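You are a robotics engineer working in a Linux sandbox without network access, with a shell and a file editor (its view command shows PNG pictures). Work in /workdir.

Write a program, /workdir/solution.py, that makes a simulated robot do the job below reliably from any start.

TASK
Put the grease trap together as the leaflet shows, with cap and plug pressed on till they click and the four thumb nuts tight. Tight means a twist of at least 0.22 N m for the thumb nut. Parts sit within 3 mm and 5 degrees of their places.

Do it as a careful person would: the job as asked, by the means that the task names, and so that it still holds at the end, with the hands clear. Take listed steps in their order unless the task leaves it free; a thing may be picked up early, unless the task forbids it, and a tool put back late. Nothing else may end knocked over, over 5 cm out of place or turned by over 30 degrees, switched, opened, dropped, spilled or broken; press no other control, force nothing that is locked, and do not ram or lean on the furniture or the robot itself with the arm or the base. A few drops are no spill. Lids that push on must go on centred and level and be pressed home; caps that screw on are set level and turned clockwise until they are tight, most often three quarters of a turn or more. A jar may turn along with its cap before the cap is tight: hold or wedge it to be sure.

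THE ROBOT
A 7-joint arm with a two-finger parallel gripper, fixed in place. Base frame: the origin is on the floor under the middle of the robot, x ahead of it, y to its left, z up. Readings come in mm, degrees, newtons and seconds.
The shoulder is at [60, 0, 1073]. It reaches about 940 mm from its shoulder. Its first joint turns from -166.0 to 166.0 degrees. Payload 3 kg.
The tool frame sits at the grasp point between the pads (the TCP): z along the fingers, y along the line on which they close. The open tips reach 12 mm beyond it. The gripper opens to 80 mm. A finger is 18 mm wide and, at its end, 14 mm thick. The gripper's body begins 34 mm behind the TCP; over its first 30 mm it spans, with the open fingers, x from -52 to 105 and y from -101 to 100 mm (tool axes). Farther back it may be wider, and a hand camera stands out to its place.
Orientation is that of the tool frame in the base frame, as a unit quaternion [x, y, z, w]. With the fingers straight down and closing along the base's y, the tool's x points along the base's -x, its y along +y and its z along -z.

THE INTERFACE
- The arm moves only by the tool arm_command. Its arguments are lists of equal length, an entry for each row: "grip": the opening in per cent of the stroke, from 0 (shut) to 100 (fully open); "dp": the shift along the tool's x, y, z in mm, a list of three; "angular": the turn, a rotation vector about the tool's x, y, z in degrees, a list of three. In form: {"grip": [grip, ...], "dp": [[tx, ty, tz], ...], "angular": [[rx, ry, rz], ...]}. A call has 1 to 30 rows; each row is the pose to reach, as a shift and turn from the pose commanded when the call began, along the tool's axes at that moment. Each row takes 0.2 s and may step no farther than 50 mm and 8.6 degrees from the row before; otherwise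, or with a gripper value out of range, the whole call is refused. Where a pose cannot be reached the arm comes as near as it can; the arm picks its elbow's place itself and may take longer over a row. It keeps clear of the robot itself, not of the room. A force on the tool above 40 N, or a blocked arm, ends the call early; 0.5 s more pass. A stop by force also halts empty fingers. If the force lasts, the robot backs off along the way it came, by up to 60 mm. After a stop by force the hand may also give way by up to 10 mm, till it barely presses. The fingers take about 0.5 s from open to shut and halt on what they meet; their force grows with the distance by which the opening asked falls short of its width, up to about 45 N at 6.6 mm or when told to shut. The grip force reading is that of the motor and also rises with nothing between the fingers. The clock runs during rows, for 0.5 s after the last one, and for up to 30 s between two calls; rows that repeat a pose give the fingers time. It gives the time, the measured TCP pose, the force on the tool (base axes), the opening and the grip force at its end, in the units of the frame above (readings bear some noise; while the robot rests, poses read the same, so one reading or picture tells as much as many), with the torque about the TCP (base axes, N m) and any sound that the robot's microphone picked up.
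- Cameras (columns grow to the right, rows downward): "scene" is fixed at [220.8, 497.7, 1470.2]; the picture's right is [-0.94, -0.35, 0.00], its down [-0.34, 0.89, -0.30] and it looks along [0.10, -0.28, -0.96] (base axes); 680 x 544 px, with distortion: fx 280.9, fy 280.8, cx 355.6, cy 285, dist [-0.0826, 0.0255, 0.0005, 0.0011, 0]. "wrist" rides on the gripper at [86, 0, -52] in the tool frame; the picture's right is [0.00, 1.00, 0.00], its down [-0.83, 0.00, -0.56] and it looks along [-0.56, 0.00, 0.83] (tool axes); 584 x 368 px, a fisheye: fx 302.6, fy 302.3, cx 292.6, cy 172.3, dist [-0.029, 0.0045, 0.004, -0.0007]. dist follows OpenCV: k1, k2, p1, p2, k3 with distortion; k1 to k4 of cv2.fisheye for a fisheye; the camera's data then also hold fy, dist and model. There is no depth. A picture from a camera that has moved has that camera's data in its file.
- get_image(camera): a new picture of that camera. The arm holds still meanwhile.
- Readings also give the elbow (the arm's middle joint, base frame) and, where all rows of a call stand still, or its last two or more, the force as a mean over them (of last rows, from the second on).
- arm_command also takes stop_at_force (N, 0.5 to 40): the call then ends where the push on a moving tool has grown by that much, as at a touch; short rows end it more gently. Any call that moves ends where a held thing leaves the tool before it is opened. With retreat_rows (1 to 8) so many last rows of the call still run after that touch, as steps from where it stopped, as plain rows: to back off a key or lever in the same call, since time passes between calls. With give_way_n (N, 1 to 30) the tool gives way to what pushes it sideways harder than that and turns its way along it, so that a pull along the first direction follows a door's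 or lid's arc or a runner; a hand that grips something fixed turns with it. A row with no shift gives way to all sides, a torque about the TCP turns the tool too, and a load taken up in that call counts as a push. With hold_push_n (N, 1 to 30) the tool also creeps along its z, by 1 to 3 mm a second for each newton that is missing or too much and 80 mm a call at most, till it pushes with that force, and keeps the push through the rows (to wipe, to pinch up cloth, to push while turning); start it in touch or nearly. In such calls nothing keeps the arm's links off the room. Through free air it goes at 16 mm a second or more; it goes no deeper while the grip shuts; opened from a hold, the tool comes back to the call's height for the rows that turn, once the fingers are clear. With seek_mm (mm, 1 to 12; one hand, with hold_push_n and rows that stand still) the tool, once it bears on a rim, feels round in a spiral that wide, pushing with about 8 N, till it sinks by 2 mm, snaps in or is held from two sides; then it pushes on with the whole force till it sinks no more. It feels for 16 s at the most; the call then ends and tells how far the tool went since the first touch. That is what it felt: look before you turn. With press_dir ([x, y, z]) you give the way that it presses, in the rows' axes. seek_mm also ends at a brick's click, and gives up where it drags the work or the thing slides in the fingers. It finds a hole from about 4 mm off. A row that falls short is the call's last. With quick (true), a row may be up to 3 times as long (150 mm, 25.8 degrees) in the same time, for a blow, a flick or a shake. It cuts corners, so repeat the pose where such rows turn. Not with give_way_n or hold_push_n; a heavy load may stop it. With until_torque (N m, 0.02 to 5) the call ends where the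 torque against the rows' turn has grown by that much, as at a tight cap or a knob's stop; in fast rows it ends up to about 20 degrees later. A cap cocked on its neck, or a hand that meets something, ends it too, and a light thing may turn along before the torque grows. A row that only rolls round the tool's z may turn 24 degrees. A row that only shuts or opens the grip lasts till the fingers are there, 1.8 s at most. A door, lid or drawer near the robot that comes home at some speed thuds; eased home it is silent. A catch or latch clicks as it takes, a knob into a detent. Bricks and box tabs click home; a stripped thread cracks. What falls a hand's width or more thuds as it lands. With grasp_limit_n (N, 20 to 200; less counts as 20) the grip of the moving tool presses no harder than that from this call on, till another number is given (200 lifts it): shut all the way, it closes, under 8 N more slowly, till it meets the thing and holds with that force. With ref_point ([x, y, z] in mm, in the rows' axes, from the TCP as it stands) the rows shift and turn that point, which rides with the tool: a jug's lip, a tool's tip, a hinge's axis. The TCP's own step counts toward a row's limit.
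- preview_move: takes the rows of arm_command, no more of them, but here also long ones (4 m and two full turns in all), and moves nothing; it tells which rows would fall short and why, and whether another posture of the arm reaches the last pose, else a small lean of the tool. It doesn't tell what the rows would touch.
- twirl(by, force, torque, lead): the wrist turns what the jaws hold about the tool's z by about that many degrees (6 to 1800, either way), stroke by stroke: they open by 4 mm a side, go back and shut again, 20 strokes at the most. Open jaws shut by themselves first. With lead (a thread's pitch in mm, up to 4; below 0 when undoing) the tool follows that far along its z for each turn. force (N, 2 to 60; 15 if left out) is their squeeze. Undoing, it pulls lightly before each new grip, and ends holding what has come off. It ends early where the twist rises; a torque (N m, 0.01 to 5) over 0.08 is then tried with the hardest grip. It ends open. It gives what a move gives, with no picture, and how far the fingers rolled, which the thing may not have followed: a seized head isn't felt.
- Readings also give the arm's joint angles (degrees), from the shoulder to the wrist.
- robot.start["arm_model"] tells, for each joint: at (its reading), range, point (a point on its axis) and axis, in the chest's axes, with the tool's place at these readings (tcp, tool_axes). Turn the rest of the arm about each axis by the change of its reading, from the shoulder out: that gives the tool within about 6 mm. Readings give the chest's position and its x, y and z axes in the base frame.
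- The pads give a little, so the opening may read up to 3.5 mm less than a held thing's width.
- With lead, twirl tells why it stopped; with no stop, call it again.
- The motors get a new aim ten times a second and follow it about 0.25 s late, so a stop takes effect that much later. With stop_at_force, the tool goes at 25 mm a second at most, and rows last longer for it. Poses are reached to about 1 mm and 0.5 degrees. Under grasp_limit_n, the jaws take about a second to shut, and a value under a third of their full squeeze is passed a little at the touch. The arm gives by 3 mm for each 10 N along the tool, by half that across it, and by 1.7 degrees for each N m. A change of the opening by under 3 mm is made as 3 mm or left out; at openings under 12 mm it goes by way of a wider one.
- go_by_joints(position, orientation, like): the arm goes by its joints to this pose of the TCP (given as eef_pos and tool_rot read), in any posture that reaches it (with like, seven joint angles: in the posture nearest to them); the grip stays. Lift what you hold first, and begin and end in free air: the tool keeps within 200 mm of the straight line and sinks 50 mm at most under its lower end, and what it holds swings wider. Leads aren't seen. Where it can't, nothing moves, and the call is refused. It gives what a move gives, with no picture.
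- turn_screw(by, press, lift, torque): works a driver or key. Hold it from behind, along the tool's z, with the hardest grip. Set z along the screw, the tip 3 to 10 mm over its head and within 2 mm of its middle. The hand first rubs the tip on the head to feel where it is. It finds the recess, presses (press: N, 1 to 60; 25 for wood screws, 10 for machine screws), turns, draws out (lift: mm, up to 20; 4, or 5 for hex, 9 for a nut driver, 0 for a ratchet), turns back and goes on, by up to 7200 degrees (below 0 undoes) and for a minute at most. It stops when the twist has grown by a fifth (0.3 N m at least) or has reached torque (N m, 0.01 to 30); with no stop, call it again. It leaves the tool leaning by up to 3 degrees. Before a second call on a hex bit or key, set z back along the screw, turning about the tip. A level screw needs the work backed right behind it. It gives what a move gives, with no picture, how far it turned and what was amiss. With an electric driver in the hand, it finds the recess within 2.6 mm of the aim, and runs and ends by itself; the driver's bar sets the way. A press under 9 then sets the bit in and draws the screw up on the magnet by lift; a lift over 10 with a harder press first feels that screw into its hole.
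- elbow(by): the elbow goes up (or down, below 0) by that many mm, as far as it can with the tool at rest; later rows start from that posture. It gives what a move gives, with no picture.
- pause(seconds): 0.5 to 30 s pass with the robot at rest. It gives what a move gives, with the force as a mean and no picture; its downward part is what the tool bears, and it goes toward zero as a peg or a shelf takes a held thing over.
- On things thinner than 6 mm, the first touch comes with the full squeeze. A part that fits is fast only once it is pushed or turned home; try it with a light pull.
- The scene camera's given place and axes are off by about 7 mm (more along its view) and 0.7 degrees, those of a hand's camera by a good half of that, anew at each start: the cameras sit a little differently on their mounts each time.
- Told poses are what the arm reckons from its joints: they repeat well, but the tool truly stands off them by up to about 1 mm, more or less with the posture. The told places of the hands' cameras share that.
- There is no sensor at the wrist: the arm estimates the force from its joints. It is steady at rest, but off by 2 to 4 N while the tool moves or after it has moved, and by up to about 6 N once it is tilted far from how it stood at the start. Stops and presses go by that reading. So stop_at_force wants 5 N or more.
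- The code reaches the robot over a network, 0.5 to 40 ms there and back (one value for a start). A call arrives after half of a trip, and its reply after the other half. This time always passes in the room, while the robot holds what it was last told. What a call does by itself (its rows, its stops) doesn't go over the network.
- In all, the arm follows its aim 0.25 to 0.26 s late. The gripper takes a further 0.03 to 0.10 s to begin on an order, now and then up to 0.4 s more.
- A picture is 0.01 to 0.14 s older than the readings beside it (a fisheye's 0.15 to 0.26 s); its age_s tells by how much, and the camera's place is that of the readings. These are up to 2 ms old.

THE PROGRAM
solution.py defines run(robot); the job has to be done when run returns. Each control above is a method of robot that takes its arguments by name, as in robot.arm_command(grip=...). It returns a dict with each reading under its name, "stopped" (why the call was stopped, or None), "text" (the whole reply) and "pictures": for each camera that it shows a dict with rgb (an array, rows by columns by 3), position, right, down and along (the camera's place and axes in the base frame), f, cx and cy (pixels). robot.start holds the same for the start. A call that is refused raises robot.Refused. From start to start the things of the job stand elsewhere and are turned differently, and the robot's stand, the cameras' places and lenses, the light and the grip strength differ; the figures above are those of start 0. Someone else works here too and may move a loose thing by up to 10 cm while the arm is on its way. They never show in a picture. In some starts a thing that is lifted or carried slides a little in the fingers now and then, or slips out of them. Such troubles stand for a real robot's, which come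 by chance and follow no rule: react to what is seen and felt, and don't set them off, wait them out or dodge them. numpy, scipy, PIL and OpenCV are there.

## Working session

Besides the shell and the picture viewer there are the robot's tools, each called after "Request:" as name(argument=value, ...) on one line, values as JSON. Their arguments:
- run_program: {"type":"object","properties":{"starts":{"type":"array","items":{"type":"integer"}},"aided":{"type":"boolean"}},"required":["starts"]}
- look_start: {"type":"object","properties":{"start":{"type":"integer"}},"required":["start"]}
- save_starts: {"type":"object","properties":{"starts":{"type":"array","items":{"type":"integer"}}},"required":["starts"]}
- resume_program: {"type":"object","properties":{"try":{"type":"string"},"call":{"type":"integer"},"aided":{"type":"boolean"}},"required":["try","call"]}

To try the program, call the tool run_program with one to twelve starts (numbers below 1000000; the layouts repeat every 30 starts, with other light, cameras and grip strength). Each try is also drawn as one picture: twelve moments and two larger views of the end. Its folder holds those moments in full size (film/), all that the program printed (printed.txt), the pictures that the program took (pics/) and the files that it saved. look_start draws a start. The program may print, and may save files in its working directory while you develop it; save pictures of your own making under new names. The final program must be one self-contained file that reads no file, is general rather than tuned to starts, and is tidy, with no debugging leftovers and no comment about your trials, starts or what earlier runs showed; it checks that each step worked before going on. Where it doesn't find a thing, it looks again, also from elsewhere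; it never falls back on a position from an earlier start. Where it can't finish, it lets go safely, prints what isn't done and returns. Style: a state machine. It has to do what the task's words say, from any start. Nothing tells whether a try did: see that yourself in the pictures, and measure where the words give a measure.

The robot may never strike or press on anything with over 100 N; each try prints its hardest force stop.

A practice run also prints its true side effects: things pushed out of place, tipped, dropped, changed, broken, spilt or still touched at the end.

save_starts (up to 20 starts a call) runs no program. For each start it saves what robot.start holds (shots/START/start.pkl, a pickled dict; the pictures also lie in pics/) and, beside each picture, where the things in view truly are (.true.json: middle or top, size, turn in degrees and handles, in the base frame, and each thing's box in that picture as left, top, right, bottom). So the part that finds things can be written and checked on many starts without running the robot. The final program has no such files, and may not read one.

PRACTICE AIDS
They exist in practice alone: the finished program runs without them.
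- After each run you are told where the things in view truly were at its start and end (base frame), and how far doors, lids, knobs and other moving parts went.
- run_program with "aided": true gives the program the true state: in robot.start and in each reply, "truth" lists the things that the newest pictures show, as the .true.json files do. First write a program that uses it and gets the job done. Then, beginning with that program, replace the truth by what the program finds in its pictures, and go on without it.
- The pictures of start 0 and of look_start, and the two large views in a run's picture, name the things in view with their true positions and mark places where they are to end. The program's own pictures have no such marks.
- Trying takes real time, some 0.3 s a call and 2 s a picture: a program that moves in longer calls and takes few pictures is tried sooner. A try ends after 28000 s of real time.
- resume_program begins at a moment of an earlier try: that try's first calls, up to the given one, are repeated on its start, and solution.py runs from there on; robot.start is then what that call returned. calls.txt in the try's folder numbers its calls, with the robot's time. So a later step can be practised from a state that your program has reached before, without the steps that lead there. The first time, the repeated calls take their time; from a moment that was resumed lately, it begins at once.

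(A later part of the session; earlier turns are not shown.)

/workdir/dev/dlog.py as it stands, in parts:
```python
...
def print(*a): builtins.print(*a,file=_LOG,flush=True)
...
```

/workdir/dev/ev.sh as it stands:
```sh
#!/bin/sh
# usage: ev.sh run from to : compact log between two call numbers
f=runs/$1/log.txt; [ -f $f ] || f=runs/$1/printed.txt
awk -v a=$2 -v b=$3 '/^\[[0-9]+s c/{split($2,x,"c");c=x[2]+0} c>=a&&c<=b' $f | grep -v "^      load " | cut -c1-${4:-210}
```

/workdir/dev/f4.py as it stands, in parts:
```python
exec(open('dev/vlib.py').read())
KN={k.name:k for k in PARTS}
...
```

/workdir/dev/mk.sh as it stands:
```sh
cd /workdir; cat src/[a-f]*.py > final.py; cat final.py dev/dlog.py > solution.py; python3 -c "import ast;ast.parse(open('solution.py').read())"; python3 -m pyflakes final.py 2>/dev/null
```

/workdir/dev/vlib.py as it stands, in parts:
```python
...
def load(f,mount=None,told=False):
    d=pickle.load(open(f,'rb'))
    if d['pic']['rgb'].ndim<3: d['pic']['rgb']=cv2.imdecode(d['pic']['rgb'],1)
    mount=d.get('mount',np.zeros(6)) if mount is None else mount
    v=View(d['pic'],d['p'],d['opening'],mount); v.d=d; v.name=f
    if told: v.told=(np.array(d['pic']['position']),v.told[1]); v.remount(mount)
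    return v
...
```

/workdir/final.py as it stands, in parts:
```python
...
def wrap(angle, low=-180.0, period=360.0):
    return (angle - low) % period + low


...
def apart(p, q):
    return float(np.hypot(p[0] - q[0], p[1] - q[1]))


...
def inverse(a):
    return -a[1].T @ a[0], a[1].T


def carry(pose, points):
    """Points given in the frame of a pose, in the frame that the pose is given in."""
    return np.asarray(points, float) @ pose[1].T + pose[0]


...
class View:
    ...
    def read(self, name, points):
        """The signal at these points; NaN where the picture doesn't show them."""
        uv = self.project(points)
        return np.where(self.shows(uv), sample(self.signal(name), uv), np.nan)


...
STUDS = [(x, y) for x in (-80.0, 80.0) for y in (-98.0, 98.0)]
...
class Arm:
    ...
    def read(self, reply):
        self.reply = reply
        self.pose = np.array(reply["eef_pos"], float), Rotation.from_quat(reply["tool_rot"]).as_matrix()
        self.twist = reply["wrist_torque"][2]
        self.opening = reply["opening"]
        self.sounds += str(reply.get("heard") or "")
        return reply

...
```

```bash
cd /workdir && cat dev/tr.py; ls runs | tail -40; sh dev/ev.sh 023_start143 255 420 200 | grep -v "truth washer\|noted" | head -150
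```

```text
import pickle,glob,sys,numpy as np
# tr.py run [word]: prints each new truth position of things over a run
r=sys.argv[1]; words=sys.argv[2:]; last=[]
for f in sorted(glob.glob(f'/workdir/runs/{r}/v*.pkl')):
    d=pickle.load(open(f,'rb'))
    for t in d['truth'] or []:
        if words and not any(w in t['name'] for w in words): continue
        if np.linalg.norm(np.array(t['centre'])-d['p'])<90 and d['held']: continue
        if not any(l[0]==t['name'] and np.linalg.norm(np.subtract(t['centre'],l[1]))<2.5 and abs(t['tilt']-l[2])<3 for l in last):
            last.append((t['name'],t['centre'],t['tilt']))
            if 'survey' not in f and 'calib' not in f: print(f.split('/')[-1][:-4],t['name'],t['centre'],'tilt',t['tilt'])
009_start36
010_start36
011_start36
012_start36
013_start36
014_start45
015_start45
016_start0
017_start66
018_start49
018_start58
018_start60
018_start64
019_start49
020_start100
020_start105
020_start110
020_start112
020_start115
020_start117
020_start118
020_start90
020_start91
020_start92
020_start93
020_start94
021_start100
022_start100
023_start121
023_start125
023_start127
023_start128
023_start129
023_start132
023_start133
023_start138
023_start139
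023_start142
023_start143
023_start146
[569s c257 626r] approach washer at [545.5 -52.  740. ] tilt 0 pitch 0 roll 0 off 0 slant 0 swerve 0 aside False spin 10 room 12
    look v059_approach [545.2 -51.4 803.8] spin 10 err [-0.3  0.6  0.1] q3 5.1
      fit_part approach [545.  -52.2 740. ] tilt 0 [-0.5 -0.2  0.   0.   0.   0. ] sup 0.78 shown 1.00
      view sup 0.78
[581s c260 633r] take washer 
[591s c264 639r] bring washer held [ 0.1  0.  13.8] open 25.0 F [-1.1  0.5 -1.8]
    look v060_bring [357.7 279.3 949. ] spin 10 err [-0.3  0.1  0.2] q3 28.3
      truth held [ 0.  -0.4  4.8] 0 nylon washer
      fit measure_held [ 0.4 -0.1  0.   0.   0.   0. ] sup 0.60 shown 0.65
      fit track_trap [ 1.9  0.2  0.   0.   0.  -0. ] sup 0.85 shown 0.49
[596s c267 644r] insert washer 
      >> 603.5 [357.3 277.7 910.7] [-1.4 -1.3  0.3] open 25.0 ['the tool went since the first touch: [-1.3, -0.3, -17.9]', 'stopped in row 5: it sank and bears again, or is held from two sides; the co
[604s c270 658r] release washer over -0.1 F [-1.4 -1.3  0.3] xy [-1.4 -1.7]
[607s c273 662r] check washer sounds 
    look v061_check [ 336.7  257.  1009.9] spin 0 err [-0.7 -0.5 -0.1] q3 0.1
      fit track_trap [-2.1 -0.1  0.   0.   0.  -0. ] sup 0.97 shown 0.81
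      fit_part shows_seated [358.2 278.3 895.7] tilt 0 [ 1.  -0.6 -1.3  0.   0.   0. ] sup 0.63 shown 1.00
[612s c278 665r] find washer 
    look v062_find [ 660.   229.9 1039.8] spin 0 err [-0.6 -0.3 -0.2] q3 -8.7
    look v063_find [ 751.   189.8 1039.7] spin 96 err [ 0.  -0.1 -0.3] q3 0.6
      fit_part confirm [727.1 254.4 740. ] tilt 0 [-0.4 -0.1  0.   0.   0.   0. ] sup 0.81 shown 1.00
[620s c282 673r] approach washer at [727.1 254.4 740. ] tilt 0 pitch -8 roll 0 off 0 slant 1 swerve 0 aside False spin -60 room 10
    look v064_approach [731.6 250.6 804.8] spin -60 err [ 0.1 -0.2 -0. ] q3 -16.4
      fit_part approach [726.7 254.2 740. ] tilt 0 [-0.4 -0.1  0.   0.   0.   0. ] sup 0.85 shown 1.00
      view sup 0.85
[635s c285 681r] take washer 
[645s c289 689r] bring washer held [-2.1  0.  14.7] open 24.6 F [ 0.1 -1.2 -0.1]
      >> 647.4 [627.3 347.6 960.3] [-0.3  0.   0.4] open 0.0 ['heard: thud', 'stopped in row 9: the held thing left the tool; the commanded pose is now the measured one']
[647s c290 691r] lost washer at [627.3 347.6 960.3] local [ 58.1 143.2 220.3]
    look v065_lost [ 663.4  287.6 1040.1] spin 96 err [-0.5 -0.3  0.1] q3 3.8
      truth nylon washer [643.0, 159.0, 744.0] tilt 0 local [204.7  23.4   4. ]
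      truth nylon washer [610.0, 301.0, 902.0] tilt 0 local [ 79.6  98.3 162. ]
      truth nylon washer [733.0, 205.0, 749.0] tilt 20 local [234.1 120.1   9. ]
      truth nylon washer [358.0, 278.0, 902.0] tilt 0 local [-78.9 -98.9 162. ]
[654s c294 695r] find washer 
    look v066_find [ 824.6  109.7 1039.9] spin -0 err [-0.2 -0.2 -0.1] q3 -15.8
      truth nylon washer [643.0, 159.0, 744.0] tilt 0 local [204.7  23.4   4. ]
      truth nylon washer [610.0, 301.0, 902.0] tilt 0 local [ 79.6  98.3 162. ]
      truth nylon washer [733.0, 205.0, 749.0] tilt 20 local [234.1 120.1   9. ]
      truth nylon washer [358.0, 278.0, 902.0] tilt 0 local [-78.9 -98.9 162. ]
    look v067_find [ 831.5   45.9 1039.8] spin 95 err [ 0.2 -0.5 -0.2] q3 -2.7
      truth nylon washer [643.0, 159.0, 744.0] tilt 0 local [204.7  23.4   4. ]
      truth nylon washer [610.0, 301.0, 902.0] tilt 0 local [ 79.6  98.3 162. ]
      truth nylon washer [733.0, 205.0, 749.0] tilt 20 local [234.1 120.1   9. ]
      truth nylon washer [358.0, 278.0, 902.0] tilt 0 local [-78.9 -98.9 162. ]
      fit_part confirm [893.1 120.2 740. ] tilt 0 [-3.6 -0.   0.   0.   0.   0. ] sup 0.06 shown 1.00
[667s c298 708r] find washer 
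    look v068_find [ 713.6  182.7 1039.5] spin 0 err [ 0.1  0.1 -0.5] q3 -14.9
      truth nylon washer [643.0, 159.0, 744.0] tilt 0 local [204.7  23.4   4. ]
      truth nylon washer [610.0, 301.0, 902.0] tilt 0 local [ 79.6  98.3 162. ]
      truth nylon washer [733.0, 205.0, 749.0] tilt 20 local [234.1 120.1   9. ]
      truth nylon washer [358.0, 278.0, 902.0] tilt 0 local [-78.9 -98.9 162. ]
    look v069_find [ 799.4  133.8 1040. ] spin 95 err [-0.4 -0.2  0. ] q3 -2.9
      truth nylon washer [643.0, 159.0, 744.0] tilt 0 local [204.7  23.4   4. ]
      truth nylon washer [610.0, 301.0, 902.0] tilt 0 local [ 79.6  98.3 162. ]
      truth nylon washer [733.0, 205.0, 749.0] tilt 20 local [234.1 120.1   9. ]
      truth nylon washer [358.0, 278.0, 902.0] tilt 0 local [-78.9 -98.9 162. ]
      fit_part confirm [782.1 199.3 740. ] tilt 0 [ 1.2 -2.1  0.   0.   0.   0. ] sup 0.15 shown 1.00
[680s c302 724r] find washer 
    look v070_find [ 665.9  185.2 1039.5] spin 0 err [ 0.  -0.6 -0.5] q3 -13.0
      truth nylon washer [643.0, 159.0, 744.0] tilt 0 local [204.7  23.4   4. ]
      truth nylon washer [610.0, 301.0, 902.0] tilt 0 local [ 79.6  98.3 162. ]
      truth nylon washer [733.0, 205.0, 749.0] tilt 20 local [234.1 120.1   9. ]
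      truth nylon washer [358.0, 278.0, 902.0] tilt 0 local [-78.9 -98.9 162. ]
    look v071_find [ 752.9  139.1 1040.1] spin 95 err [-0.4 -0.3  0.1] q3 -3.8
      truth nylon washer [643.0, 159.0, 744.0] tilt 0 local [204.7  23.4   4. ]
      truth nylon washer [610.0, 301.0, 902.0] tilt 0 local [ 79.6  98.3 162. ]
      truth nylon washer [733.0, 205.0, 749.0] tilt 20 local [234.1 120.1   9. ]
      truth nylon washer [358.0, 278.0, 902.0] tilt 0 local [-78.9 -98.9 162. ]
      fit_part confirm [732.6 206.4 740. ] tilt 0 [ 0.9 -1.8  0.   0.   0.   0. ] sup 0.65 shown 1.00
[693s c306 742r] approach washer at [732.6 206.4 740. ] tilt 0 pitch -8 roll 0 off 0 slant 0 swerve 0 aside False spin 10 room 1
    look v072_approach [732.9 205.8 804.4] spin 10 err [ 0.3 -0.6 -0.4] q3 -12.4
      truth nylon washer [643.0, 159.0, 744.0] tilt 0 local [204.7  23.4   4. ]
      truth nylon washer [610.0, 301.0, 902.0] tilt 0 local [ 79.6  98.3 162. ]
      truth nylon washer [733.0, 205.0, 749.0] tilt 20 local [234.1 120.1   9. ]
      truth nylon washer [358.0, 278.0, 902.0] tilt 0 local [-78.9 -98.9 162. ]
      fit_part approach [734.7 207.3 740. ] tilt 0 [2.1 1.  0.  0.  0.  0. ] sup 0.56 shown 1.00
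      view sup 0.56
[708s c309 753r] take washer 
[710s c310 755r] back_off washer 
[713s c311 757r] find washer 
    look v073_find [ 683.1  254.6 1039.7] spin -65 err [-0.3 -0.4 -0.3] q3 -1.1
      truth nylon washer [643.0, 159.0, 744.0] tilt 0 local [204.7  23.4   4. ]
      truth nylon washer [610.0, 301.0, 902.0] tilt 0 local [ 79.6  98.3 162. ]
      truth nylon washer [733.0, 205.0, 749.0] tilt 20 local [234.1 120.1   9. ]
      truth nylon washer [358.0, 278.0, 902.0] tilt 0 local [-78.9 -98.9 162. ]
    look v074_find [ 701.7  145.6 1039.8] spin 49 err [-0.2  0.1 -0.2] q3 9.7
      truth nylon washer [643.0, 159.0, 744.0] tilt 0 local [204.7  23.4   4. ]
      truth nylon washer [610.0, 301.0, 902.0] tilt 0 local [ 79.6  98.3 162. ]
      truth nylon washer [733.0, 205.0, 749.0] tilt 20 local [234.1 120.1   9. ]
      truth nylon washer [358.0, 278.0, 902.0] tilt 0 local [-78.9 -98.9 162. ]
      fit_part confirm [732.3 205.4 740. ] tilt 0 [-2.4 -1.9  0.   0.   0.   0. ] sup 0.66 shown 1.00
[729s c318 779r] approach washer at [732.3 205.4 740. ] tilt 0 pitch 8 roll 0 off 0 slant 0 swerve 0 aside False spin 190 room 1
    look v075_approach [732.2 205.6 804.6] spin 190 err [-0.1  0.2 -0.2] q3 3.4
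      truth nylon washer [643.0, 159.0, 744.0] tilt 0 local [204.7  23.4   4. ]
      truth nylon washer [610.0, 301.0, 902.0] tilt 0 local [ 79.6  98.3 162. ]
      truth nylon washer [733.0, 205.0, 749.0] tilt 20 local [234.1 120.1   9. ]
      truth nylon washer [358.0, 278.0, 902.0] tilt 0 local [-78.9 -98.9 162. ]
      fit_part approach [729.7 204.2 740. ] tilt 0 [-2.6 -1.2  0.   0.   0.   0. ] sup 0.37 shown 1.00
      view sup 0.37
[750s c324 794r] back_off washer 
[753s c325 796r] find washer 
    look v076_find [ 793.7  173.  1039.8] spin 139 err [-0.4  0.4 -0.2] q3 -3.9
      truth nylon washer [643.0, 159.0, 744.0] tilt 0 local [204.7  23.4   4. ]
      truth nylon washer [610.0, 301.0, 902.0] tilt 0 local [ 79.6  98.3 162. ]
      truth nylon washer [733.0, 205.0, 749.0] tilt 20 local [234.1 120.1   9. ]
      truth nylon washer [358.0, 278.0, 902.0] tilt 0 local [-78.9 -98.9 162. ]
    look v077_find [ 664.1  221.1 1039.8] spin -33 err [ 0.1 -0.1 -0.2] q3 0.0
      truth nylon washer [643.0, 159.0, 744.0] tilt 0 local [204.7  23.4   4. ]
      truth nylon washer [610.0, 301.0, 902.0] tilt 0 local [ 79.6  98.3 162. ]
      truth nylon washer [733.0, 205.0, 749.0] tilt 20 local [234.1 120.1   9. ]
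      truth nylon washer [358.0, 278.0, 902.0] tilt 0 local [-78.9 -98.9 162. ]
      fit_part confirm [732.2 205.9 740. ] tilt 0 [-0.1  0.5  0.   0.   0.   0. ] sup 0.63 shown 1.00
[771s c332 819r] approach washer at [732.2 205.9 740. ] tilt 0 pitch -4 roll 0 off 0 slant 1 swerve 0 aside False spin -50 room -3
    look v078_approach [734.1 204.9 803.9] spin -50 err [-0.4  0.5 -0.4] q3 -2.0
      truth nylon washer [643.0, 159.0, 744.0] tilt 0 local [204.7  23.4   4. ]
      truth nylon washer [610.0, 301.0, 902.0] tilt 0 local [ 79.6  98.3 162. ]
      truth nylon washer [733.0, 205.0, 749.0] tilt 20 local [234.1 120.1   9. ]
      truth nylon washer [358.0, 278.0, 902.0] tilt 0 local [-78.9 -98.9 162. ]
      fit_part approach [732.6 205.5 740. ] tilt 0 [ 0.4 -0.4  0.   0.   0.   0. ] sup 0.45 shown 1.00
      view sup 0.45
[784s c335 834r] back_off washer 
[787s c336 839r] find washer 
    look v079_find [ 574.4  140.7 1040.5] spin 0 err [-0.3  0.   0.5] q3 1.6
      truth nylon washer [643.0, 159.0, 744.0] tilt 0 local [204.7  23.4   4. ]
      truth nylon washer [582.0, 298.0, 902.0] tilt 180 local [ 62.3  76.1 162. ]
      truth nylon washer [733.0, 205.0, 749.0] tilt 20 local [234.1 120.1   9. ]
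      truth nylon washer [358.0, 278.0, 902.0] tilt 0 local [-78.9 -98.9 162. ]
    look v080_find [ 660.9   91.3 1040.3] spin 97 err [ 0.2 -0.3  0.3] q3 2.6
      truth nylon washer [643.0, 159.0, 744.0] tilt 0 local [204.7  23.4   4. ]
      truth nylon washer [582.0, 298.0, 902.0] tilt 180 local [ 62.3  76.1 162. ]
      truth nylon washer [733.0, 205.0, 749.0] tilt 20 local [234.1 120.1   9. ]
      truth nylon washer [358.0, 278.0, 902.0] tilt 0 local [-78.9 -98.9 162. ]
      fit_part confirm [642.8 159.1 740. ] tilt 0 [-0.2 -0.1  0.   0.   0.   0. ] sup 0.80 shown 1.00
[800s c340 860r] approach washer at [642.8 159.1 740. ] tilt 0 pitch 16 roll 0 off 0 slant 0 swerve 0 aside False spin 110 room -1
    look v081_approach [642.8 159.6 805.9] spin 110 err [0.  0.5 0.2] q3 8.2
      truth nylon washer [643.0, 159.0, 744.0] tilt 0 local [204.7  23.4   4. ]
      truth nylon washer [582.0, 298.0, 902.0] tilt 180 local [ 62.3  76.1 162. ]
      truth nylon washer [733.0, 205.0, 749.0] tilt 20 local [234.1 120.1   9. ]
      truth nylon washer [358.0, 278.0, 902.0] tilt 0 local [-78.9 -98.9 162. ]
      fit_part approach [642.7 159.2 740. ] tilt 0 [-0.1  0.1  0.   0.   0.   0. ] sup 0.83 shown 1.00
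      view sup 0.83
[814s c343 868r] take washer 
[824s c347 877r] bring washer held [ 4.7  0.  14.9] open 25.0 F [0.8 0.2 0.6]
    look v082_bring [499.6 415.7 951.1] spin -30 err [0.4 0.  0.5] q3 -0.5
      truth held [ 0.6 -0.8  4.5] 0 nylon washer
      fit measure_held [ 2.6 -0.1  0.   0.   0.   0. ] sup 0.79 shown 0.63
      fit track_trap [-0.7  0.   0.   0.   0.  -0.4] sup 0.89 shown 0.31
[830s c350 884r] insert washer 
      >> 837.9 [497.9 414.6 912.5] [-1.4  0.2  1.9] open 25.0 ['the tool went since the first touch: [-1.6, -1.2, -18.3]', 'stopped in row 5: it sank and bears again, or is held from two sides; the co
```

```bash
cd /workdir && cp solution.py tmp/solution_023.py && cat > solution.py <<'EOF'
import numpy as np, cv2
def show(robot,tag):
    o=robot.get_image(camera='scene')
    print(tag,o.get('time_s'),[(t['name'][:12],t['centre'],t['tilt'],t.get('yaw')) for t in o['truth'] if any(w in t['name'] for w in ('washer','lid','nut','trap','tank'))])
def run(robot):
    print(robot.start['text'])
    show(robot,'start')
    for k in range(4):
        o=robot.pause(seconds=0.5); print(o.get('heard'),o['wrist_torque'])
        show(robot,'p%d'%k)
EOF
```

```text
(no output)
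```

Request:
resume_program(try="023_start132", call=423, aided=true)

```text
start 132: the program ran to its end; ended at 987 s after 9 calls; force stops 0; side effects: trap nut is still touched; picture: runs/024_start132/film.png
truly, at the start (base frame, mm): grease trap middle [517.0, 453.0, 828.0], turned -50.0 degrees; screen plate middle [874.0, 334.0, 817.0], turned -40.0 degrees; weir plate middle [825.0, 276.0, 817.0], turned -40.0 degrees; scum plate middle [849.0, 305.0, 817.0], turned -40.0 degrees; strainer basket middle [754.0, 221.0, 779.0], turned 39.0 degrees; dip pipe middle [682.0, 41.0, 799.0], turned -114.0 degrees; trap lid middle [257.0, 669.0, 756.0], turned -138.0 degrees; nylon washer middle [367.0, 285.0, 744.0], turned 173.0 degrees; nylon washer middle [590.0, 170.0, 744.0], turned 123.0 degrees; nylon washer middle [458.0, 234.0, 744.0], turned 42.0 degrees; nylon washer middle [748.0, 97.0, 744.0], turned 5.0 degrees; pipe cap middle [603.0, 72.0, 753.0], turned -59.0 degrees; sampling plug middle [652.0, 145.0, 752.0], turned 167.0 degrees; thumb nut middle [253.0, 443.0, 753.0], turned 148.0 degrees; thumb nut middle [303.0, 402.0, 753.0], turned 131.0 degrees; thumb nut middle [343.0, 353.0, 753.0], turned 128.0 degrees
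truly, at the end (base frame, mm): grease trap middle [517.0, 453.0, 828.0], turned -50.0 degrees; trap lid middle [517.0, 452.0, 908.0], turned -50.0 degrees; nylon washer middle [541.0, 578.0, 901.0], turned 180.0 degrees; nylon washer middle [493.0, 328.0, 901.0], turned 142.0 degrees; nylon washer middle [391.0, 451.0, 901.0], turned 65.0 degrees; sampling plug middle [460.0, 520.0, 903.0], turned -140.0 degrees; thumb nut middle [541.0, 578.0, 919.0], turned -18.0 degrees; thumb nut middle [493.0, 329.0, 919.0], turned -14.0 degrees; thumb nut middle [343.0, 353.0, 753.0], turned 128.0 degrees; thumb nut middle [421.0, 305.0, 753.0], turned 134.0 degrees; plate stand middle [849.0, 309.0, 758.0], turned -40.0 degrees
 None [('grease trap', [517.0, 453.0, 828.0], 0, -50.0), ('trap lid', [517.0, 452.0, 908.0], 0, -50.0), ('nylon washer', [541.0, 578.0, 901.0], 0, 180.0), ('nylon washer', [493.0, 328.0, 901.0], 0, 142.0), ('nylon washer', [391.0, 451.0, 901.0], 0, 65.0), ('nylon washer', [645.0, 456.0, 903.0], 0, 37.0), ('thumb nut', [541.0, 578.0, 919.0], 0, -18.0), ('thumb nut', [493.0, 329.0, 919.0], 0, -15.0), ('thumb nut', [343.0, 353.0, 753.0], 0, 128.0), ('thumb nut', [421.0, 305.0, 753.0], 0, 134.0)]
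None [-0.15, 0.07, -0.3]
p0 None [('grease trap', [517.0, 453.0, 828.0], 0, -50.0), ('trap lid', [517.0, 452.0, 908.0], 0, -50.0), ('nylon washer', [541.0, 578.0, 901.0], 0, 180.0), ('nylon washer', [493.0, 328.0, 901.0], 0, 142.0), ('nylon washer', [391.0, 451.0, 901.0], 0, 65.0), ('nylon washer', [645.0, 456.0, 910.0], 0, 37.0), ('thumb nut', [541.0, 578.0, 919.0], 0, -18.0), ('thumb nut', [493.0, 329.0, 919.0], 0, -14.0), ('thumb nut', [343.0, 353.0, 753.0], 0, 128.0), ('thumb nut', [421.0, 305.0, 753.0], 0, 134.0)]
None [-0.34, -0.12, -0.22]
p1 None [('grease trap', [517.0, 453.0, 828.0], 0, -50.0), ('trap lid', [517.0, 452.0, 908.0], 0, -50.0), ('nylon washer', [541.0, 578.0, 901.0], 0, 180.0), ('nylon washer', [493.0, 328.0, 901.0], 0, 142.0), ('nylon washer', [391.0, 451.0, 901.0], 0, 65.0), ('nylon washer', [659.0, 453.0, 910.0], 88, 96.0), ('thumb nut', [541.0, 578.0, 919.0], 0, -18.0), ('thumb nut', [493.0, 329.0, 919.0], 0, -14.0), ('thumb nut', [343.0, 353.0, 753.0], 0, 128.0), ('thumb nut', [421.0, 305.0, 753.0], 0, 134.0)]
thud [-0.16, 0.07, 0.21]
p2 None [('grease trap', [517.0, 453.0, 828.0], 0, -50.0), ('trap lid', [517.0, 452.0, 908.0], 0, -50.0), ('nylon washer', [541.0, 578.0, 901.0], 0, 180.0), ('nylon washer', [493.0, 328.0, 901.0], 0, 142.0), ('nylon washer', [391.0, 451.0, 901.0], 0, 65.0), ('thumb nut', [541.0, 578.0, 919.0], 0, -18.0), ('thumb nut', [493.0, 329.0, 919.0], 0, -14.0), ('thumb nut', [343.0, 353.0, 753.0], 0, 128.0), ('thumb nut', [421.0, 305.0, 753.0], 0, 134.0)]
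None [0.44, 0.16, 0.33]
p3 None [('grease trap', [517.0, 453.0, 828.0], 0, -50.0), ('trap lid', [517.0, 452.0, 908.0], 0, -50.0), ('nylon washer', [541.0, 578.0, 901.0], 0, 180.0), ('nylon washer', [493.0, 328.0, 901.0], 0, 142.0), ('nylon washer', [391.0, 451.0, 901.0], 0, 65.0), ('thumb nut', [541.0, 578.0, 919.0], 0, -18.0), ('thumb nut', [493.0, 329.0, 919.0], 0, -14.0), ('thumb nut', [343.0, 353.0, 753.0], 0, 128.0), ('thumb nut', [421.0, 305.0, 753.0], 0, 134.0)]
```

```bash
cd /workdir && sh dev/mk.sh; sh dev/ev.sh 023_start143 350 520 200 | grep -v "truth nylon\|noted\|look v" | cut -c1-190 | head -120; python3 dev/tr.py 023_start143 washer trap | head -40
```

```text
[830s c350 884r] insert washer 
      >> 837.9 [497.9 414.6 912.5] [-1.4  0.2  1.9] open 25.0 ['the tool went since the first touch: [-1.6, -1.2, -18.3]', 'stopped in row 5: it sank and bears again, or is held from two sid
[838s c353 899r] release washer over -0.1 F [-1.4  0.2  1.9] xy [-0.1 -2.2]
[841s c356 903r] check washer sounds 
      fit track_trap [0.6 0.1 0.  0.  0.  0.2] sup 0.92 shown 0.47
      fit_part shows_seated [498.8 415.7 895.9] tilt 0 [-0.3 -0.3 -1.1  0.   0.   0. ] sup 0.71 shown 1.00
[843s c358 905r] find washer 
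      fit_part confirm [732.4 206.5 740. ] tilt 0 [0.3 0.6 0.  0.  0.  0. ] sup 0.67 shown 1.00
[850s c362 916r] approach washer at [732.4 206.5 740. ] tilt 0 pitch -4 roll 0 off 0 slant 0 swerve 0 aside False spin -90 room -3
      fit_part approach [732.  203.9 740. ] tilt 0 [-0.4 -2.6  0.   0.   0.   0. ] sup 0.39 shown 1.00
      view sup 0.39
[874s c369 930r] back_off washer 
[876s c370 932r] find washer 
      fit_part confirm [732.3 205.9 740. ] tilt 0 [-0.1 -0.6  0.   0.   0.   0. ] sup 0.65 shown 1.00
[883s c374 942r] approach washer at [732.3 205.9 740. ] tilt 0 pitch 4 roll 0 off 0 slant 0 swerve 0 aside False spin 90 room -3
      fit_part approach [732.1 207.5 740. ] tilt 0 [-0.2  1.6  0.   0.   0.   0. ] sup 0.24 shown 1.00
      view sup 0.24
[902s c380 953r] back_off washer 
[905s c381 955r] find washer 
      fit_part confirm [732.3 206.  740. ] tilt 0 [-0.   0.1  0.   0.   0.   0. ] sup 0.61 shown 1.00
[914s c385 967r] approach washer at [732.3 206.  740. ] tilt 0 pitch 4 roll 0 off 0 slant 0 swerve 0 aside False spin 130 room -3
      fit_part approach [732. 207. 740.] tilt 0 [-0.3  1.1  0.   0.   0.   0. ] sup 0.33 shown 1.00
      view sup 0.33
[933s c388 977r] back_off washer 
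[936s c389 979r] find washer 
      fit_part confirm [732.3 206.1 740. ] tilt 0 [-0.   0.1  0.   0.   0.   0. ] sup 0.61 shown 1.00
[947s c394 991r] approach washer at [732.3 206.1 740. ] tilt 0 pitch -24 roll 0 off 0 slant 1 swerve 0 aside False spin 10 room 1
      fit_part approach [733.5 206.8 740. ] tilt 0 [1.2 0.7 0.  0.  0.  0. ] sup 0.58 shown 1.00
      view sup 0.58
[962s c397 998r] take washer 
[964s c398 1000r] back_off washer 
[967s c399 1001r] find washer 
      fit_part confirm [581.5 298.4 897. ] tilt 0 [-0.  -0.1  0.   0.   0.   0. ] sup 0.87 shown 1.00
[974s c403 1007r] approach washer at [581.5 298.4 897. ] tilt 0 pitch 0 roll 0 off 0 slant 0 swerve 0 aside False spin -20 room 3
      fit_part approach [581.5 298.5 897. ] tilt 0 [0.1 0.1 0.  0.  0.  0. ] sup 0.80 shown 1.00
      view sup 0.80
[981s c406 1012r] take washer 
[990s c410 1018r] bring washer held [ 1.3  0.  13. ] open 25.0 F [-0.7 -1.2  0.2]
      truth held [-0.   0.3  4. ] 180 nylon washer
      fit measure_held [ 0.1 -0.1  0.   0.   0.   0. ] sup 0.76 shown 0.62
      fit track_trap [-1.5  0.   0.   0.   0.   0.1] sup 0.80 shown 0.41
[993s c413 1022r] insert washer 
      >> 1001.5 [469.3 164.7 909.9] [-0.6  2.   0.3] open 24.3 ['the tool went since the first touch: [-1.0, -2.4, -19.0]', 'stopped in row 5: it sank and bears again, or is held from two si
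[1002s c416 1040r] release washer over -0.1 F [-0.6  2.   0.3] xy [ 1.2 -0.8]
[1004s c419 1043r] check washer sounds 
      fit track_trap [1.7 0.2 0.  0.  0.  0. ] sup 0.90 shown 0.93
      fit_part shows_seated [469.1 164.5 895.2] tilt 0 [-0.2 -0.1 -1.8  0.   0.   0. ] sup 0.69 shown 1.00
[1006s c421 1045r] find thumb nut 
      fit_part confirm [260.9 201.4 740. ] tilt 0 [ 0.1 -0.   0.   0.   0.  -0.1] sup 0.96 shown 1.00
[1018s c428 1054r] approach thumb nut at [260.9 201.4 740. ] tilt 0 pitch -4 roll 0 off 0 slant 1 swerve 0 aside False spin 10 room 12
      fit_part approach [260.7 201.2 740. ] tilt 0 [-0.3 -0.1  0.   0.   0.   2.5] sup 0.60 shown 1.00
      view sup 0.60
[1035s c434 1063r] take thumb nut 
[1046s c438 1071r] bring thumb nut held [-1.8  0.  23.1] open 34.6 F [-1.5  0.4  0.6]
      truth held [-0.7 -0.2 13. ] 0 thumb nut
      fit measure_held [ 1.7 -0.4  0.   0.   0.   0. ] sup 0.80 shown 1.00
      fit track_trap [ 0.2 -0.7  0.   0.   0.  -0.2] sup 0.77 shown 0.39
      fit_part shows_seated [609.9 300.  897.1] tilt 0 [-0.3  0.1  0.1  0.   0.   0. ] sup 0.22 shown 0.48
      truth held [-0.  -0.6 13.6] 4 thumb nut
      fit track_trap [0.4 0.3 0.  0.  0.  0.2] sup 0.88 shown 0.39
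      fit_part shows_seated [610.7 300.2 898.6] tilt 0 [0.  0.3 1.6 0.  0.  0. ] sup 0.15 shown 0.94
      truth held [-1.1 -0.  13.1] 4 thumb nut
      fit track_trap [-0.3 -1.8  0.   0.   0.  -0.1] sup 0.90 shown 0.77
      fit_part shows_seated [608.9 298.9 897.7] tilt 0 [-0.1  0.1  0.7  0.   0.   0. ] sup 0.10 shown 1.00
      truth held [ 0.1  0.  13.4] 4 thumb nut
      fit track_trap [ 0.6  1.3  0.   0.   0.  -0.2] sup 0.96 shown 0.48
      fit_part shows_seated [610.1 298.1 897.3] tilt 0 [ 0.3 -0.6  0.3  0.   0.   0. ] sup 0.11 shown 0.94
[1070s c447 1096r] step_back thumb nut 
[1099s c458 1119r] find washer 
      fit_part confirm [732.3 206.8 740. ] tilt 0 [-1.2  0.   0.   0.   0.   0. ] sup 0.72 shown 1.00
[1106s c462 1131r] approach washer at [732.3 206.8 740. ] tilt 0 pitch 24 roll 0 off 0 slant 1 swerve 0 aside False spin 190 room 0
      fit_part approach [732.9 206.5 740. ] tilt 0 [ 0.6 -0.4  0.   0.   0.   0. ] sup 0.33 shown 1.00
      view sup 0.33
[1125s c465 1141r] back_off washer 
[1128s c466 1142r] find washer 
      fit_part confirm [732.3 205.5 740. ] tilt 0 [ 0.1 -1.3  0.   0.   0.   0. ] sup 0.67 shown 1.00
[1142s c471 1161r] approach washer at [732.3 205.5 740. ] tilt 0 pitch -8 roll 0 off 0 slant 1 swerve 0 aside False spin 30 room -4
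      fit_part approach [734.3 207.9 740. ] tilt 0 [2.  2.4 0.  0.  0.  0. ] sup 0.51 shown 1.00
      view sup 0.51
[1160s c474 1172r] take washer 
[1162s c475 1173r] back_off washer 
[1165s c476 1175r] find washer 
      fit_part confirm [729.1 208.2 740. ] tilt 0 [-5.2  0.3  0.   0.   0.   0. ] sup 0.87 shown 1.00
[1176s c480 1189r] approach washer at [729.1 208.2 740. ] tilt 0 pitch -20 roll 0 off 0 slant 1 swerve 0 aside False spin -50 room -4
      fit_part approach [729.2 207.6 740. ] tilt 0 [ 0.  -0.6  0.   0.   0.   0. ] sup 0.85 shown 1.00
      view sup 0.85
[1194s c483 1197r] take washer 
[1204s c487 1204r] bring washer held [-6.   0.  14.5] open 24.3 F [-2.9  0.5  0.8]
      truth held [-0.2 -0.1  3.8] 1 nylon washer
      fit measure_held [-0.1 -0.   0.   0.   0.   0. ] sup 0.74 shown 0.65
      fit track_trap [-0.4  1.2  0.   0.   0.   0.1] sup 0.86 shown 0.23
[1209s c490 1209r] insert washer 
      >> 1215.8 [608.9 299.  912.8] [-0.2  0.8  0.7] open 24.3 ['the tool went since the first touch: [-1.1, -0.6, -17.3]', 'stopped in row 5: it sank and bears again, or is held from two si
[1216s c493 1234r] release washer over 0.1 F [-0.2  0.8  0.7] xy [-0.5 -1.6]
[1218s c496 1240r] check washer sounds 
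      fit track_trap [-0.  -0.9  0.   0.   0.   0.1] sup 0.88 shown 0.39
      fit_part shows_seated [609.8 299.5 895.8] tilt 0 [-0.1 -0.6 -1.2  0.   0.   0. ] sup 0.63 shown 1.00
[1220s c498 1242r] find thumb nut 
      fit_part confirm [192.5 522.6 740. ] tilt 0 [-0.4 -0.   0.   0.   0.   2. ] sup 0.94 shown 1.00
[1232s c505 1252r] approach thumb nut at [192.5 522.6 740. ] tilt 0 pitch 0 roll 0 off 0 slant 0 swerve 0 aside False spin 10 room 12
      fit_part approach [192.2 521.4 740. ] tilt 0 [-0.5 -1.   0.   0.   0.  -0.1] sup 0.73 shown 1.00
      view sup 0.73
[1244s c508 1259r] take thumb nut 
[1255s c512 1269r] bring thumb nut held [-0.2  0.  23. ] open 34.2 F [-1.   0.3 -0.9]
      truth held [ 0.8  0.2 13.1] 0 thumb nut
      fit measure_held [ 2.3 -0.2  0.   0.   0.   0. ] sup 0.85 shown 1.00
      fit track_trap [-0.1 -0.2  0.   0.   0.  -0.1] sup 0.69 shown 0.49
      fit_part shows_seated [609.5 299.8 897.6] tilt 0 [-0.5 -0.2  0.6  0.   0.   0. ] sup 0.74 shown 0.60
[1261s c515 1278r] insert thumb nut 
[1264s c516 1284r] screw thumb nut over 7.7 F [-0.9 -1.   2.4] xy [-0.3  0.5]
      >> 1355.9 [610.2 299.6 928.4] [-1.4 -2.4  0.2] open 34.6 ['stopped in row 16: the torque grew by the amount asked; the commanded pose is now the measured one']
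v046_check trap lid [484.0, 289.0, 909.0] tilt 0
v056_check nylon washer [610.0, 301.0, 902.0] tilt 0
v061_check nylon washer [358.0, 278.0, 902.0] tilt 0
v065_lost nylon washer [733.0, 205.0, 749.0] tilt 20
v079_find nylon washer [582.0, 298.0, 902.0] tilt 180
v083_check nylon washer [498.0, 415.0, 902.0] tilt 0
v100_check nylon washer [469.0, 164.0, 902.0] tilt 180
v115_find nylon washer [729.0, 208.0, 744.0] tilt 0
v129_check nylon washer [461.0, 169.0, 903.0] tilt 173
v129_check nylon washer [610.0, 298.0, 901.0] tilt 0
v134_check nylon washer [456.0, 165.0, 902.0] tilt 179
v152_check grease trap [471.0, 285.0, 828.0] tilt 0
v152_check trap lid [472.0, 286.0, 908.0] tilt 0
v152_check nylon washer [500.0, 408.0, 901.0] tilt 0
v152_check nylon washer [432.0, 163.0, 902.0] tilt 180
v152_check nylon washer [597.0, 280.0, 901.0] tilt 0
v152_check nylon washer [345.0, 290.0, 901.0] tilt 0
v162_check grease trap [460.0, 280.0, 828.0] tilt 0
v162_check trap lid [461.0, 280.0, 908.0] tilt 0
v162_check nylon washer [499.0, 399.0, 901.0] tilt 0
v162_check nylon washer [412.0, 162.0, 902.0] tilt 179
v162_check nylon washer [586.0, 264.0, 901.0] tilt 0
v162_check nylon washer [335.0, 294.0, 901.0] tilt 0
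v174_check grease trap [449.0, 276.0, 828.0] tilt 0
v174_check trap lid [450.0, 277.0, 908.0] tilt 0
v174_check nylon washer [494.0, 394.0, 901.0] tilt 0
v174_check nylon washer [395.0, 162.0, 902.0] tilt 180
v174_check nylon washer [574.0, 255.0, 901.0] tilt 0
v174_check nylon washer [324.0, 297.0, 901.0] tilt 0
v184_check grease trap [436.0, 273.0, 828.0] tilt 0
v184_check trap lid [437.0, 273.0, 908.0] tilt 0
v184_check nylon washer [488.0, 388.0, 901.0] tilt 0
v184_check nylon washer [377.0, 161.0, 902.0] tilt 180
v184_check nylon washer [559.0, 244.0, 901.0] tilt 0
v184_check nylon washer [313.0, 301.0, 901.0] tilt 0
v194_check grease trap [427.0, 270.0, 828.0] tilt 0
v194_check trap lid [427.0, 271.0, 908.0] tilt 0
v194_check nylon washer [484.0, 383.0, 901.0] tilt 0
v194_check nylon washer [362.0, 162.0, 902.0] tilt 180
v194_check nylon washer [548.0, 236.0, 901.0] tilt 0
```

```bash
cd /workdir && for r in 020_start90 020_start94; do echo $r; ls runs/$r | head -5; grep -n -i "thud" runs/$r/printed.txt | head; python3 dev/tr.py $r washer | tail -8; done; sh dev/ev.sh 023_start121 330 380 200 | grep -v "truth nylon\|noted" | head -30;  python3 dev/tr.py 023_start121 washer
```

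```text
020_start90
calls.txt
film
film.png
pics
printed.txt
424:      >> 1234.8 [339.3 433.1 968.4] [ 0.  -0.1  0.7] open 48.4 ['heard: thud']
531:[1518s c635 2763r] check thumb nut sounds ['snap', 'thud']
v064_check nylon washer [635.0, 549.0, 902.0] tilt 0
v064_check nylon washer [494.0, 684.0, 901.0] tilt 0
v064_check nylon washer [383.0, 568.0, 901.0] tilt 0
v064_check nylon washer [524.0, 433.0, 902.0] tilt 0
v068_check nylon washer [529.0, 420.0, 904.0] tilt 0
v073_check nylon washer [535.0, 422.0, 903.0] tilt 21
v076_find nylon washer [534.0, 420.0, 905.0] tilt 34
v079_find nylon washer [497.0, 285.0, 744.0] tilt 0
020_start94
calls.txt
film
film.png
pics
printed.txt
v048_check nylon washer [365.0, 769.0, 902.0] tilt 0
v052_check nylon washer [478.0, 657.0, 902.0] tilt 0
v056_check nylon washer [226.0, 632.0, 902.0] tilt 0
v060_check nylon washer [339.0, 518.0, 902.0] tilt 0
v068_check nylon washer [339.0, 552.0, 902.0] tilt 180
[786s c331 927r] take washer 
[796s c335 936r] bring washer held [ 0.  0. 14.] open 24.5 F [-0.6 -0.2 -1.5]
    look v080_bring [478.4 649.1 949.2] spin 10 err [-0.2 -0.   0.2] q3 6.0
      truth held [-0.2  0.3  4.8] 0 nylon washer
      fit measure_held [ 0.1 -0.1  0.   0.   0.   0. ] sup 0.70 shown 0.63
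      fit track_trap [-0.   0.6  0.   0.   0.  -0.4] sup 0.83 shown 0.28
[801s c338 942r] insert washer 
[805s c339 949r] release washer over -0.1 F [-1.1 -1.6 -0.7] xy [ 0.3 -0.2]
[808s c342 953r] check washer sounds 
    look v081_check [ 462.7  623.5 1009.6] spin -0 err [-0.   0.1 -0.4] q3 5.4
      fit track_trap [ 0.4 -1.2  0.   0.   0.   0.4] sup 0.89 shown 0.43
      fit_part shows_seated [478.2 648.  896.8] tilt 0 [ 0.3 -0.5 -0.2  0.   0.   0. ] sup 0.68 shown 1.00
[809s c344 954r] find washer 
    look v082_find [ 511.3  417.3 1039.6] spin 0 err [ 0.1  0.3 -0.4] q3 1.1
    look v083_find [ 610.   413.6 1039. ] spin 96 err [-0.1  0.4 -1. ] q3 7.8
      fit_part confirm [562.4 464.6 740. ] tilt 0 [-0.3 -0.1  0.   0.   0.   0. ] sup 0.82 shown 1.00
[816s c348 960r] approach washer at [562.4 464.6 740. ] tilt 0 pitch 0 roll 0 off 0 slant 0 swerve 0 aside False spin -20 room 10
    look v084_approach [562.5 465.2 803.3] spin -20 err [ 0.1  0.6 -0.4] q3 -5.3
      fit_part approach [562.2 464.7 740. ] tilt 0 [-0.2  0.1  0.   0.   0.   0. ] sup 0.85 shown 1.00
      view sup 0.85
[828s c351 967r] take washer 
[839s c355 974r] bring washer held [ 0.3  0.  13.1] open 24.8 F [-0.3 -1.9 -0.4]
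    look v085_bring [226.5 623.4 947.6] spin 10 err [-0.2  0.  -0.5] q3 12.1
      truth held [0.9 0.5 4.5] 0 nylon washer
      fit measure_held [ 0.9 -0.7  0.   0.   0.   0. ] sup 0.44 shown 0.63
      fit track_trap [-0.5  1.   0.   0.   0.  -0.1] sup 0.98 shown 0.25
[844s c358 980r] insert washer 
      >> 850.5 [227.4 623.5 910.2] [-1.   2.  -0.2] open 24.2 ['the tool went since the first touch: [-0.1, -1.0, -17.6]', 'stopped in row 5: it sank and bears again, or is held from two sides; the co
[850s c361 995r] release washer over 0.1 F [-1.   2.  -0.2] xy [ 1.1 -0.6]
[853s c364 999r] check washer sounds 
v041_gather nylon washer [602.0, 595.0, 744.0] tilt 0
v044_gather nylon washer [573.0, 570.0, 744.0] tilt 0
v067_check nylon washer [366.0, 761.0, 902.0] tilt 0
v072_check nylon washer [340.0, 511.0, 902.0] tilt 0
v076_lost nylon washer [562.0, 465.0, 744.0] tilt 0
v081_check nylon washer [478.0, 649.0, 902.0] tilt 0
v086_check nylon washer [227.0, 624.0, 902.0] tilt 0
```

```bash
cd /workdir && cat > dev/wy.py <<'EOF'
exec(open('dev/vlib.py').read())
# history of washers on studs: offset from the stud (by tracked trap pose) and yaw
for r in sys.argv[1:]:
    print(r); last={}
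    for f in sorted(glob.glob(f'runs/{r}/v*.pkl')):
        d=pickle.load(open(f,'rb'))
        if not d['truth'] or d['done']<9: continue
        tr=[t for t in d['truth'] if t['name']=='grease trap' or t['name']=='trap lid']
        row=[]
        for t in d['truth']:
            if 'washer' in t['name'] and 895<t['centre'][2]<915:
                l=carry(inverse(d['trap']),t['centre']); k=int(np.argmin([apart(l,s) for s in STUDS]))
                cur=(t['centre'],t['yaw'],t['tilt'])
                if k in last and (abs(wrap(cur[1]-last[k][1]))>1.5 or np.abs(np.subtract(cur[0],last[k][0])).max()>1.5):
                    row.append(f"w{k} d{np.subtract(cur[0],last[k][0]).astype(int)} dyaw {wrap(cur[1]-last[k][1]):.0f}")
                last[k]=cur
        if row: print('  ',f.split('/')[-1][:-4],d['kind'],d['done'],'; '.join(row), [ (t['centre'][:2],t['yaw']) for t in tr][:1])
EOF
python3 dev/wy.py 023_start132 023_start121 023_start146 023_start139 023_start133 023_start125 023_start128 023_start129 2>&1 | cut -c1-220
```

```text
023_start132
023_start121
023_start146
   v099_check thumb nut 15 w0 d[ 0 -2 -1] dyaw 0 [([372.0, 540.0], -47.0)]
023_start139
   v090_check thumb nut 12 w2 d[0 0 0] dyaw -2 [([256.0, 647.0], -45.0)]
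023_start133
023_start125
   v084_check thumb nut 13 w0 d[ 1 -2 -1] dyaw 0 [([504.0, 494.0], -46.0)]
023_start128
   v079_check thumb nut 12 w3 d[-1  2 -1] dyaw -2 [([358.0, 564.0], -46.0)]
   v084_check thumb nut 13 w3 d[-1 -2  0] dyaw 0 [([357.0, 563.0], -46.0)]
023_start129
```

```bash
cd /workdir && cat > dev/wz.py <<'EOF'
exec(open('dev/vlib.py').read())
r=sys.argv[1]; P=list(map(float,sys.argv[2].split(','))); last=None
for f in sorted(glob.glob(f'runs/{r}/v*.pkl')):
    d=pickle.load(open(f,'rb'))
    for t in d['truth'] or []:
        if 'washer' in t['name'] and t['centre'][2]>890 and apart(t['centre'],P)<45 and t['centre'][2]<920:
            tr=[(u['centre'][:2],u['yaw']) for u in d['truth'] if u['name']=='grease trap']
            cur=(t['centre'],t['yaw'],t['tilt'],tr)
            if cur!=last: print('  ',f.split('/')[-1][:-4],*cur, carry(inverse(d['trap']),t['centre'])[:2] if d.get('trap') else '')
            last=cur
EOF
echo 132; python3 dev/wz.py 023_start132 643,454; echo 143a; python3 dev/wz.py 023_start143 610,301 | head -12; echo 143b; python3 dev/wz.py 023_start143 469,164 | head -8; echo 90;  python3 dev/wz.py 020_start90 524,433; echo 94; python3 dev/wz.py 020_start94 339,518; sh dev/ev.sh 023_start143 240 256 | grep -v noted | cut -c1-200
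```

```text
132
   v066_check [644.0, 455.0, 902.0] 35.0 0 [([517.0, 453.0], -50.0)] [79.71 98.47]
   v076_check [644.0, 455.0, 901.0] 35.0 0 [([517.0, 453.0], -50.0)] [80.29 97.59]
143a
   v056_check [610.0, 301.0, 902.0] -128.0 0 [([484.0, 289.0], -46.0)] [79.63 98.37]
   v079_find [582.0, 298.0, 902.0] -47.0 180 [([484.0, 289.0], -46.0)] [62.33 76.12]
   v119_check [610.0, 299.0, 902.0] -2.0 0 [([484.0, 289.0], -46.0)] [80.25 96.52]
   v124_check [610.0, 299.0, 901.0] -3.0 0 [([484.0, 289.0], -46.0)] [80.38 97.57]
   v129_check [610.0, 298.0, 901.0] -3.0 0 [([484.0, 289.0], -46.0)] [80.95 97.53]
   v134_check [610.0, 299.0, 901.0] -3.0 0 [([484.0, 289.0], -46.0)] [80.38 97.49]
   v152_check [597.0, 280.0, 901.0] -9.0 0 [([471.0, 285.0], -53.0)] [83.9  74.97]
   v162_check [586.0, 264.0, 901.0] -14.0 0 [([460.0, 280.0], -57.0)] [86.05 77.89]
143b
   v100_check [469.0, 164.0, 902.0] -42.0 180 [([484.0, 289.0], -46.0)] [ 81.79 -98.39]
   v129_check [461.0, 169.0, 903.0] 36.0 173 [([484.0, 289.0], -46.0)] [ 71.55 -99.33]
   v134_check [456.0, 165.0, 902.0] 66.0 179 [([484.0, 289.0], -46.0)] [  71.16 -106.43]
   v152_check [432.0, 163.0, 902.0] 69.0 180 [([471.0, 285.0], -53.0)] [  55.54 -125.3 ]
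90
   v060_check [527.0, 431.0, 902.0] -146.0 0 [([511.0, 556.0], -133.0)] [79.83 99.38]
   v064_check [524.0, 433.0, 902.0] -146.0 0 [([509.0, 558.0], -134.0)] [83.15 93.12]
   v068_check [529.0, 420.0, 904.0] -11.0 0 [([512.0, 556.0], -133.0)] [ 87.23 109.2 ]
   v073_check [535.0, 422.0, 903.0] 58.0 21 [([511.0, 556.0], -133.0)] [ 82.33 109.45]
   v076_find [534.0, 420.0, 905.0] 42.0 34 [([511.0, 556.0], -133.0)] [ 86.06 110.36]
94
   v060_check [339.0, 518.0, 902.0] 116.0 0 [([352.0, 644.0], -45.0)] [ 81.77 -98.96]
   v068_check [339.0, 552.0, 902.0] 155.0 180 [([353.0, 644.0], -45.0)] [ 57.09 -73.77]
   v072_check [339.0, 552.0, 901.0] 155.0 180 [([353.0, 644.0], -45.0)] [ 57.43 -72.67]
[545s c240 608r] insert washer 
[550s c242 613r] release washer over -0.2 F [-0.7  0.   0.2] xy [-0.5 -0.3]
[553s c245 616r] check washer sounds 
    look v056_check [ 583.5  286.  1010. ] spin -0 err [-0.2 -0.1  0. ] q3 1.6
      fit track_trap [ 0.1  0.   0.   0.   0.  -0. ] sup 0.82 shown 0.40
      fit_part shows_seated [609.7 300.5 897.2] tilt 0 [-0.4 -0.2  0.2  0.   0.   0. ] sup 0.63 shown 1.00
[558s c250 619r] find washer 
    look v057_find [ 476.3  -44.7 1040.1] spin -0 err [ 0.1 -0.2  0.1] q3 -12.9
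    look v058_find [ 538.1 -121.5 1040.2] spin 98 err [-0.2  0.   0.2] q3 -6.1
      fit_part confirm [545.5 -52.  740. ] tilt 0 [-0.3  0.   0.   0.   0.   0. ] sup 0.83 shown 1.00
```

```bash
cd /workdir && cat > solution.py <<'EOF'
import numpy as np, cv2, time
def show(robot,tag):
    o=robot.get_image(camera='scene')
    print(tag,[(t['centre'],t['tilt'],t.get('yaw')) for t in o['truth'] if 'washer' in t['name'] and t['centre'][0]>600 or 'lid' in t['name']])
def run(robot):
    for k in range(26):
        show(robot,'p%d'%k); time.sleep(0.03)
    print(robot.pause(seconds=0.5)['time_s'])
EOF
```

```text
(no output)
```

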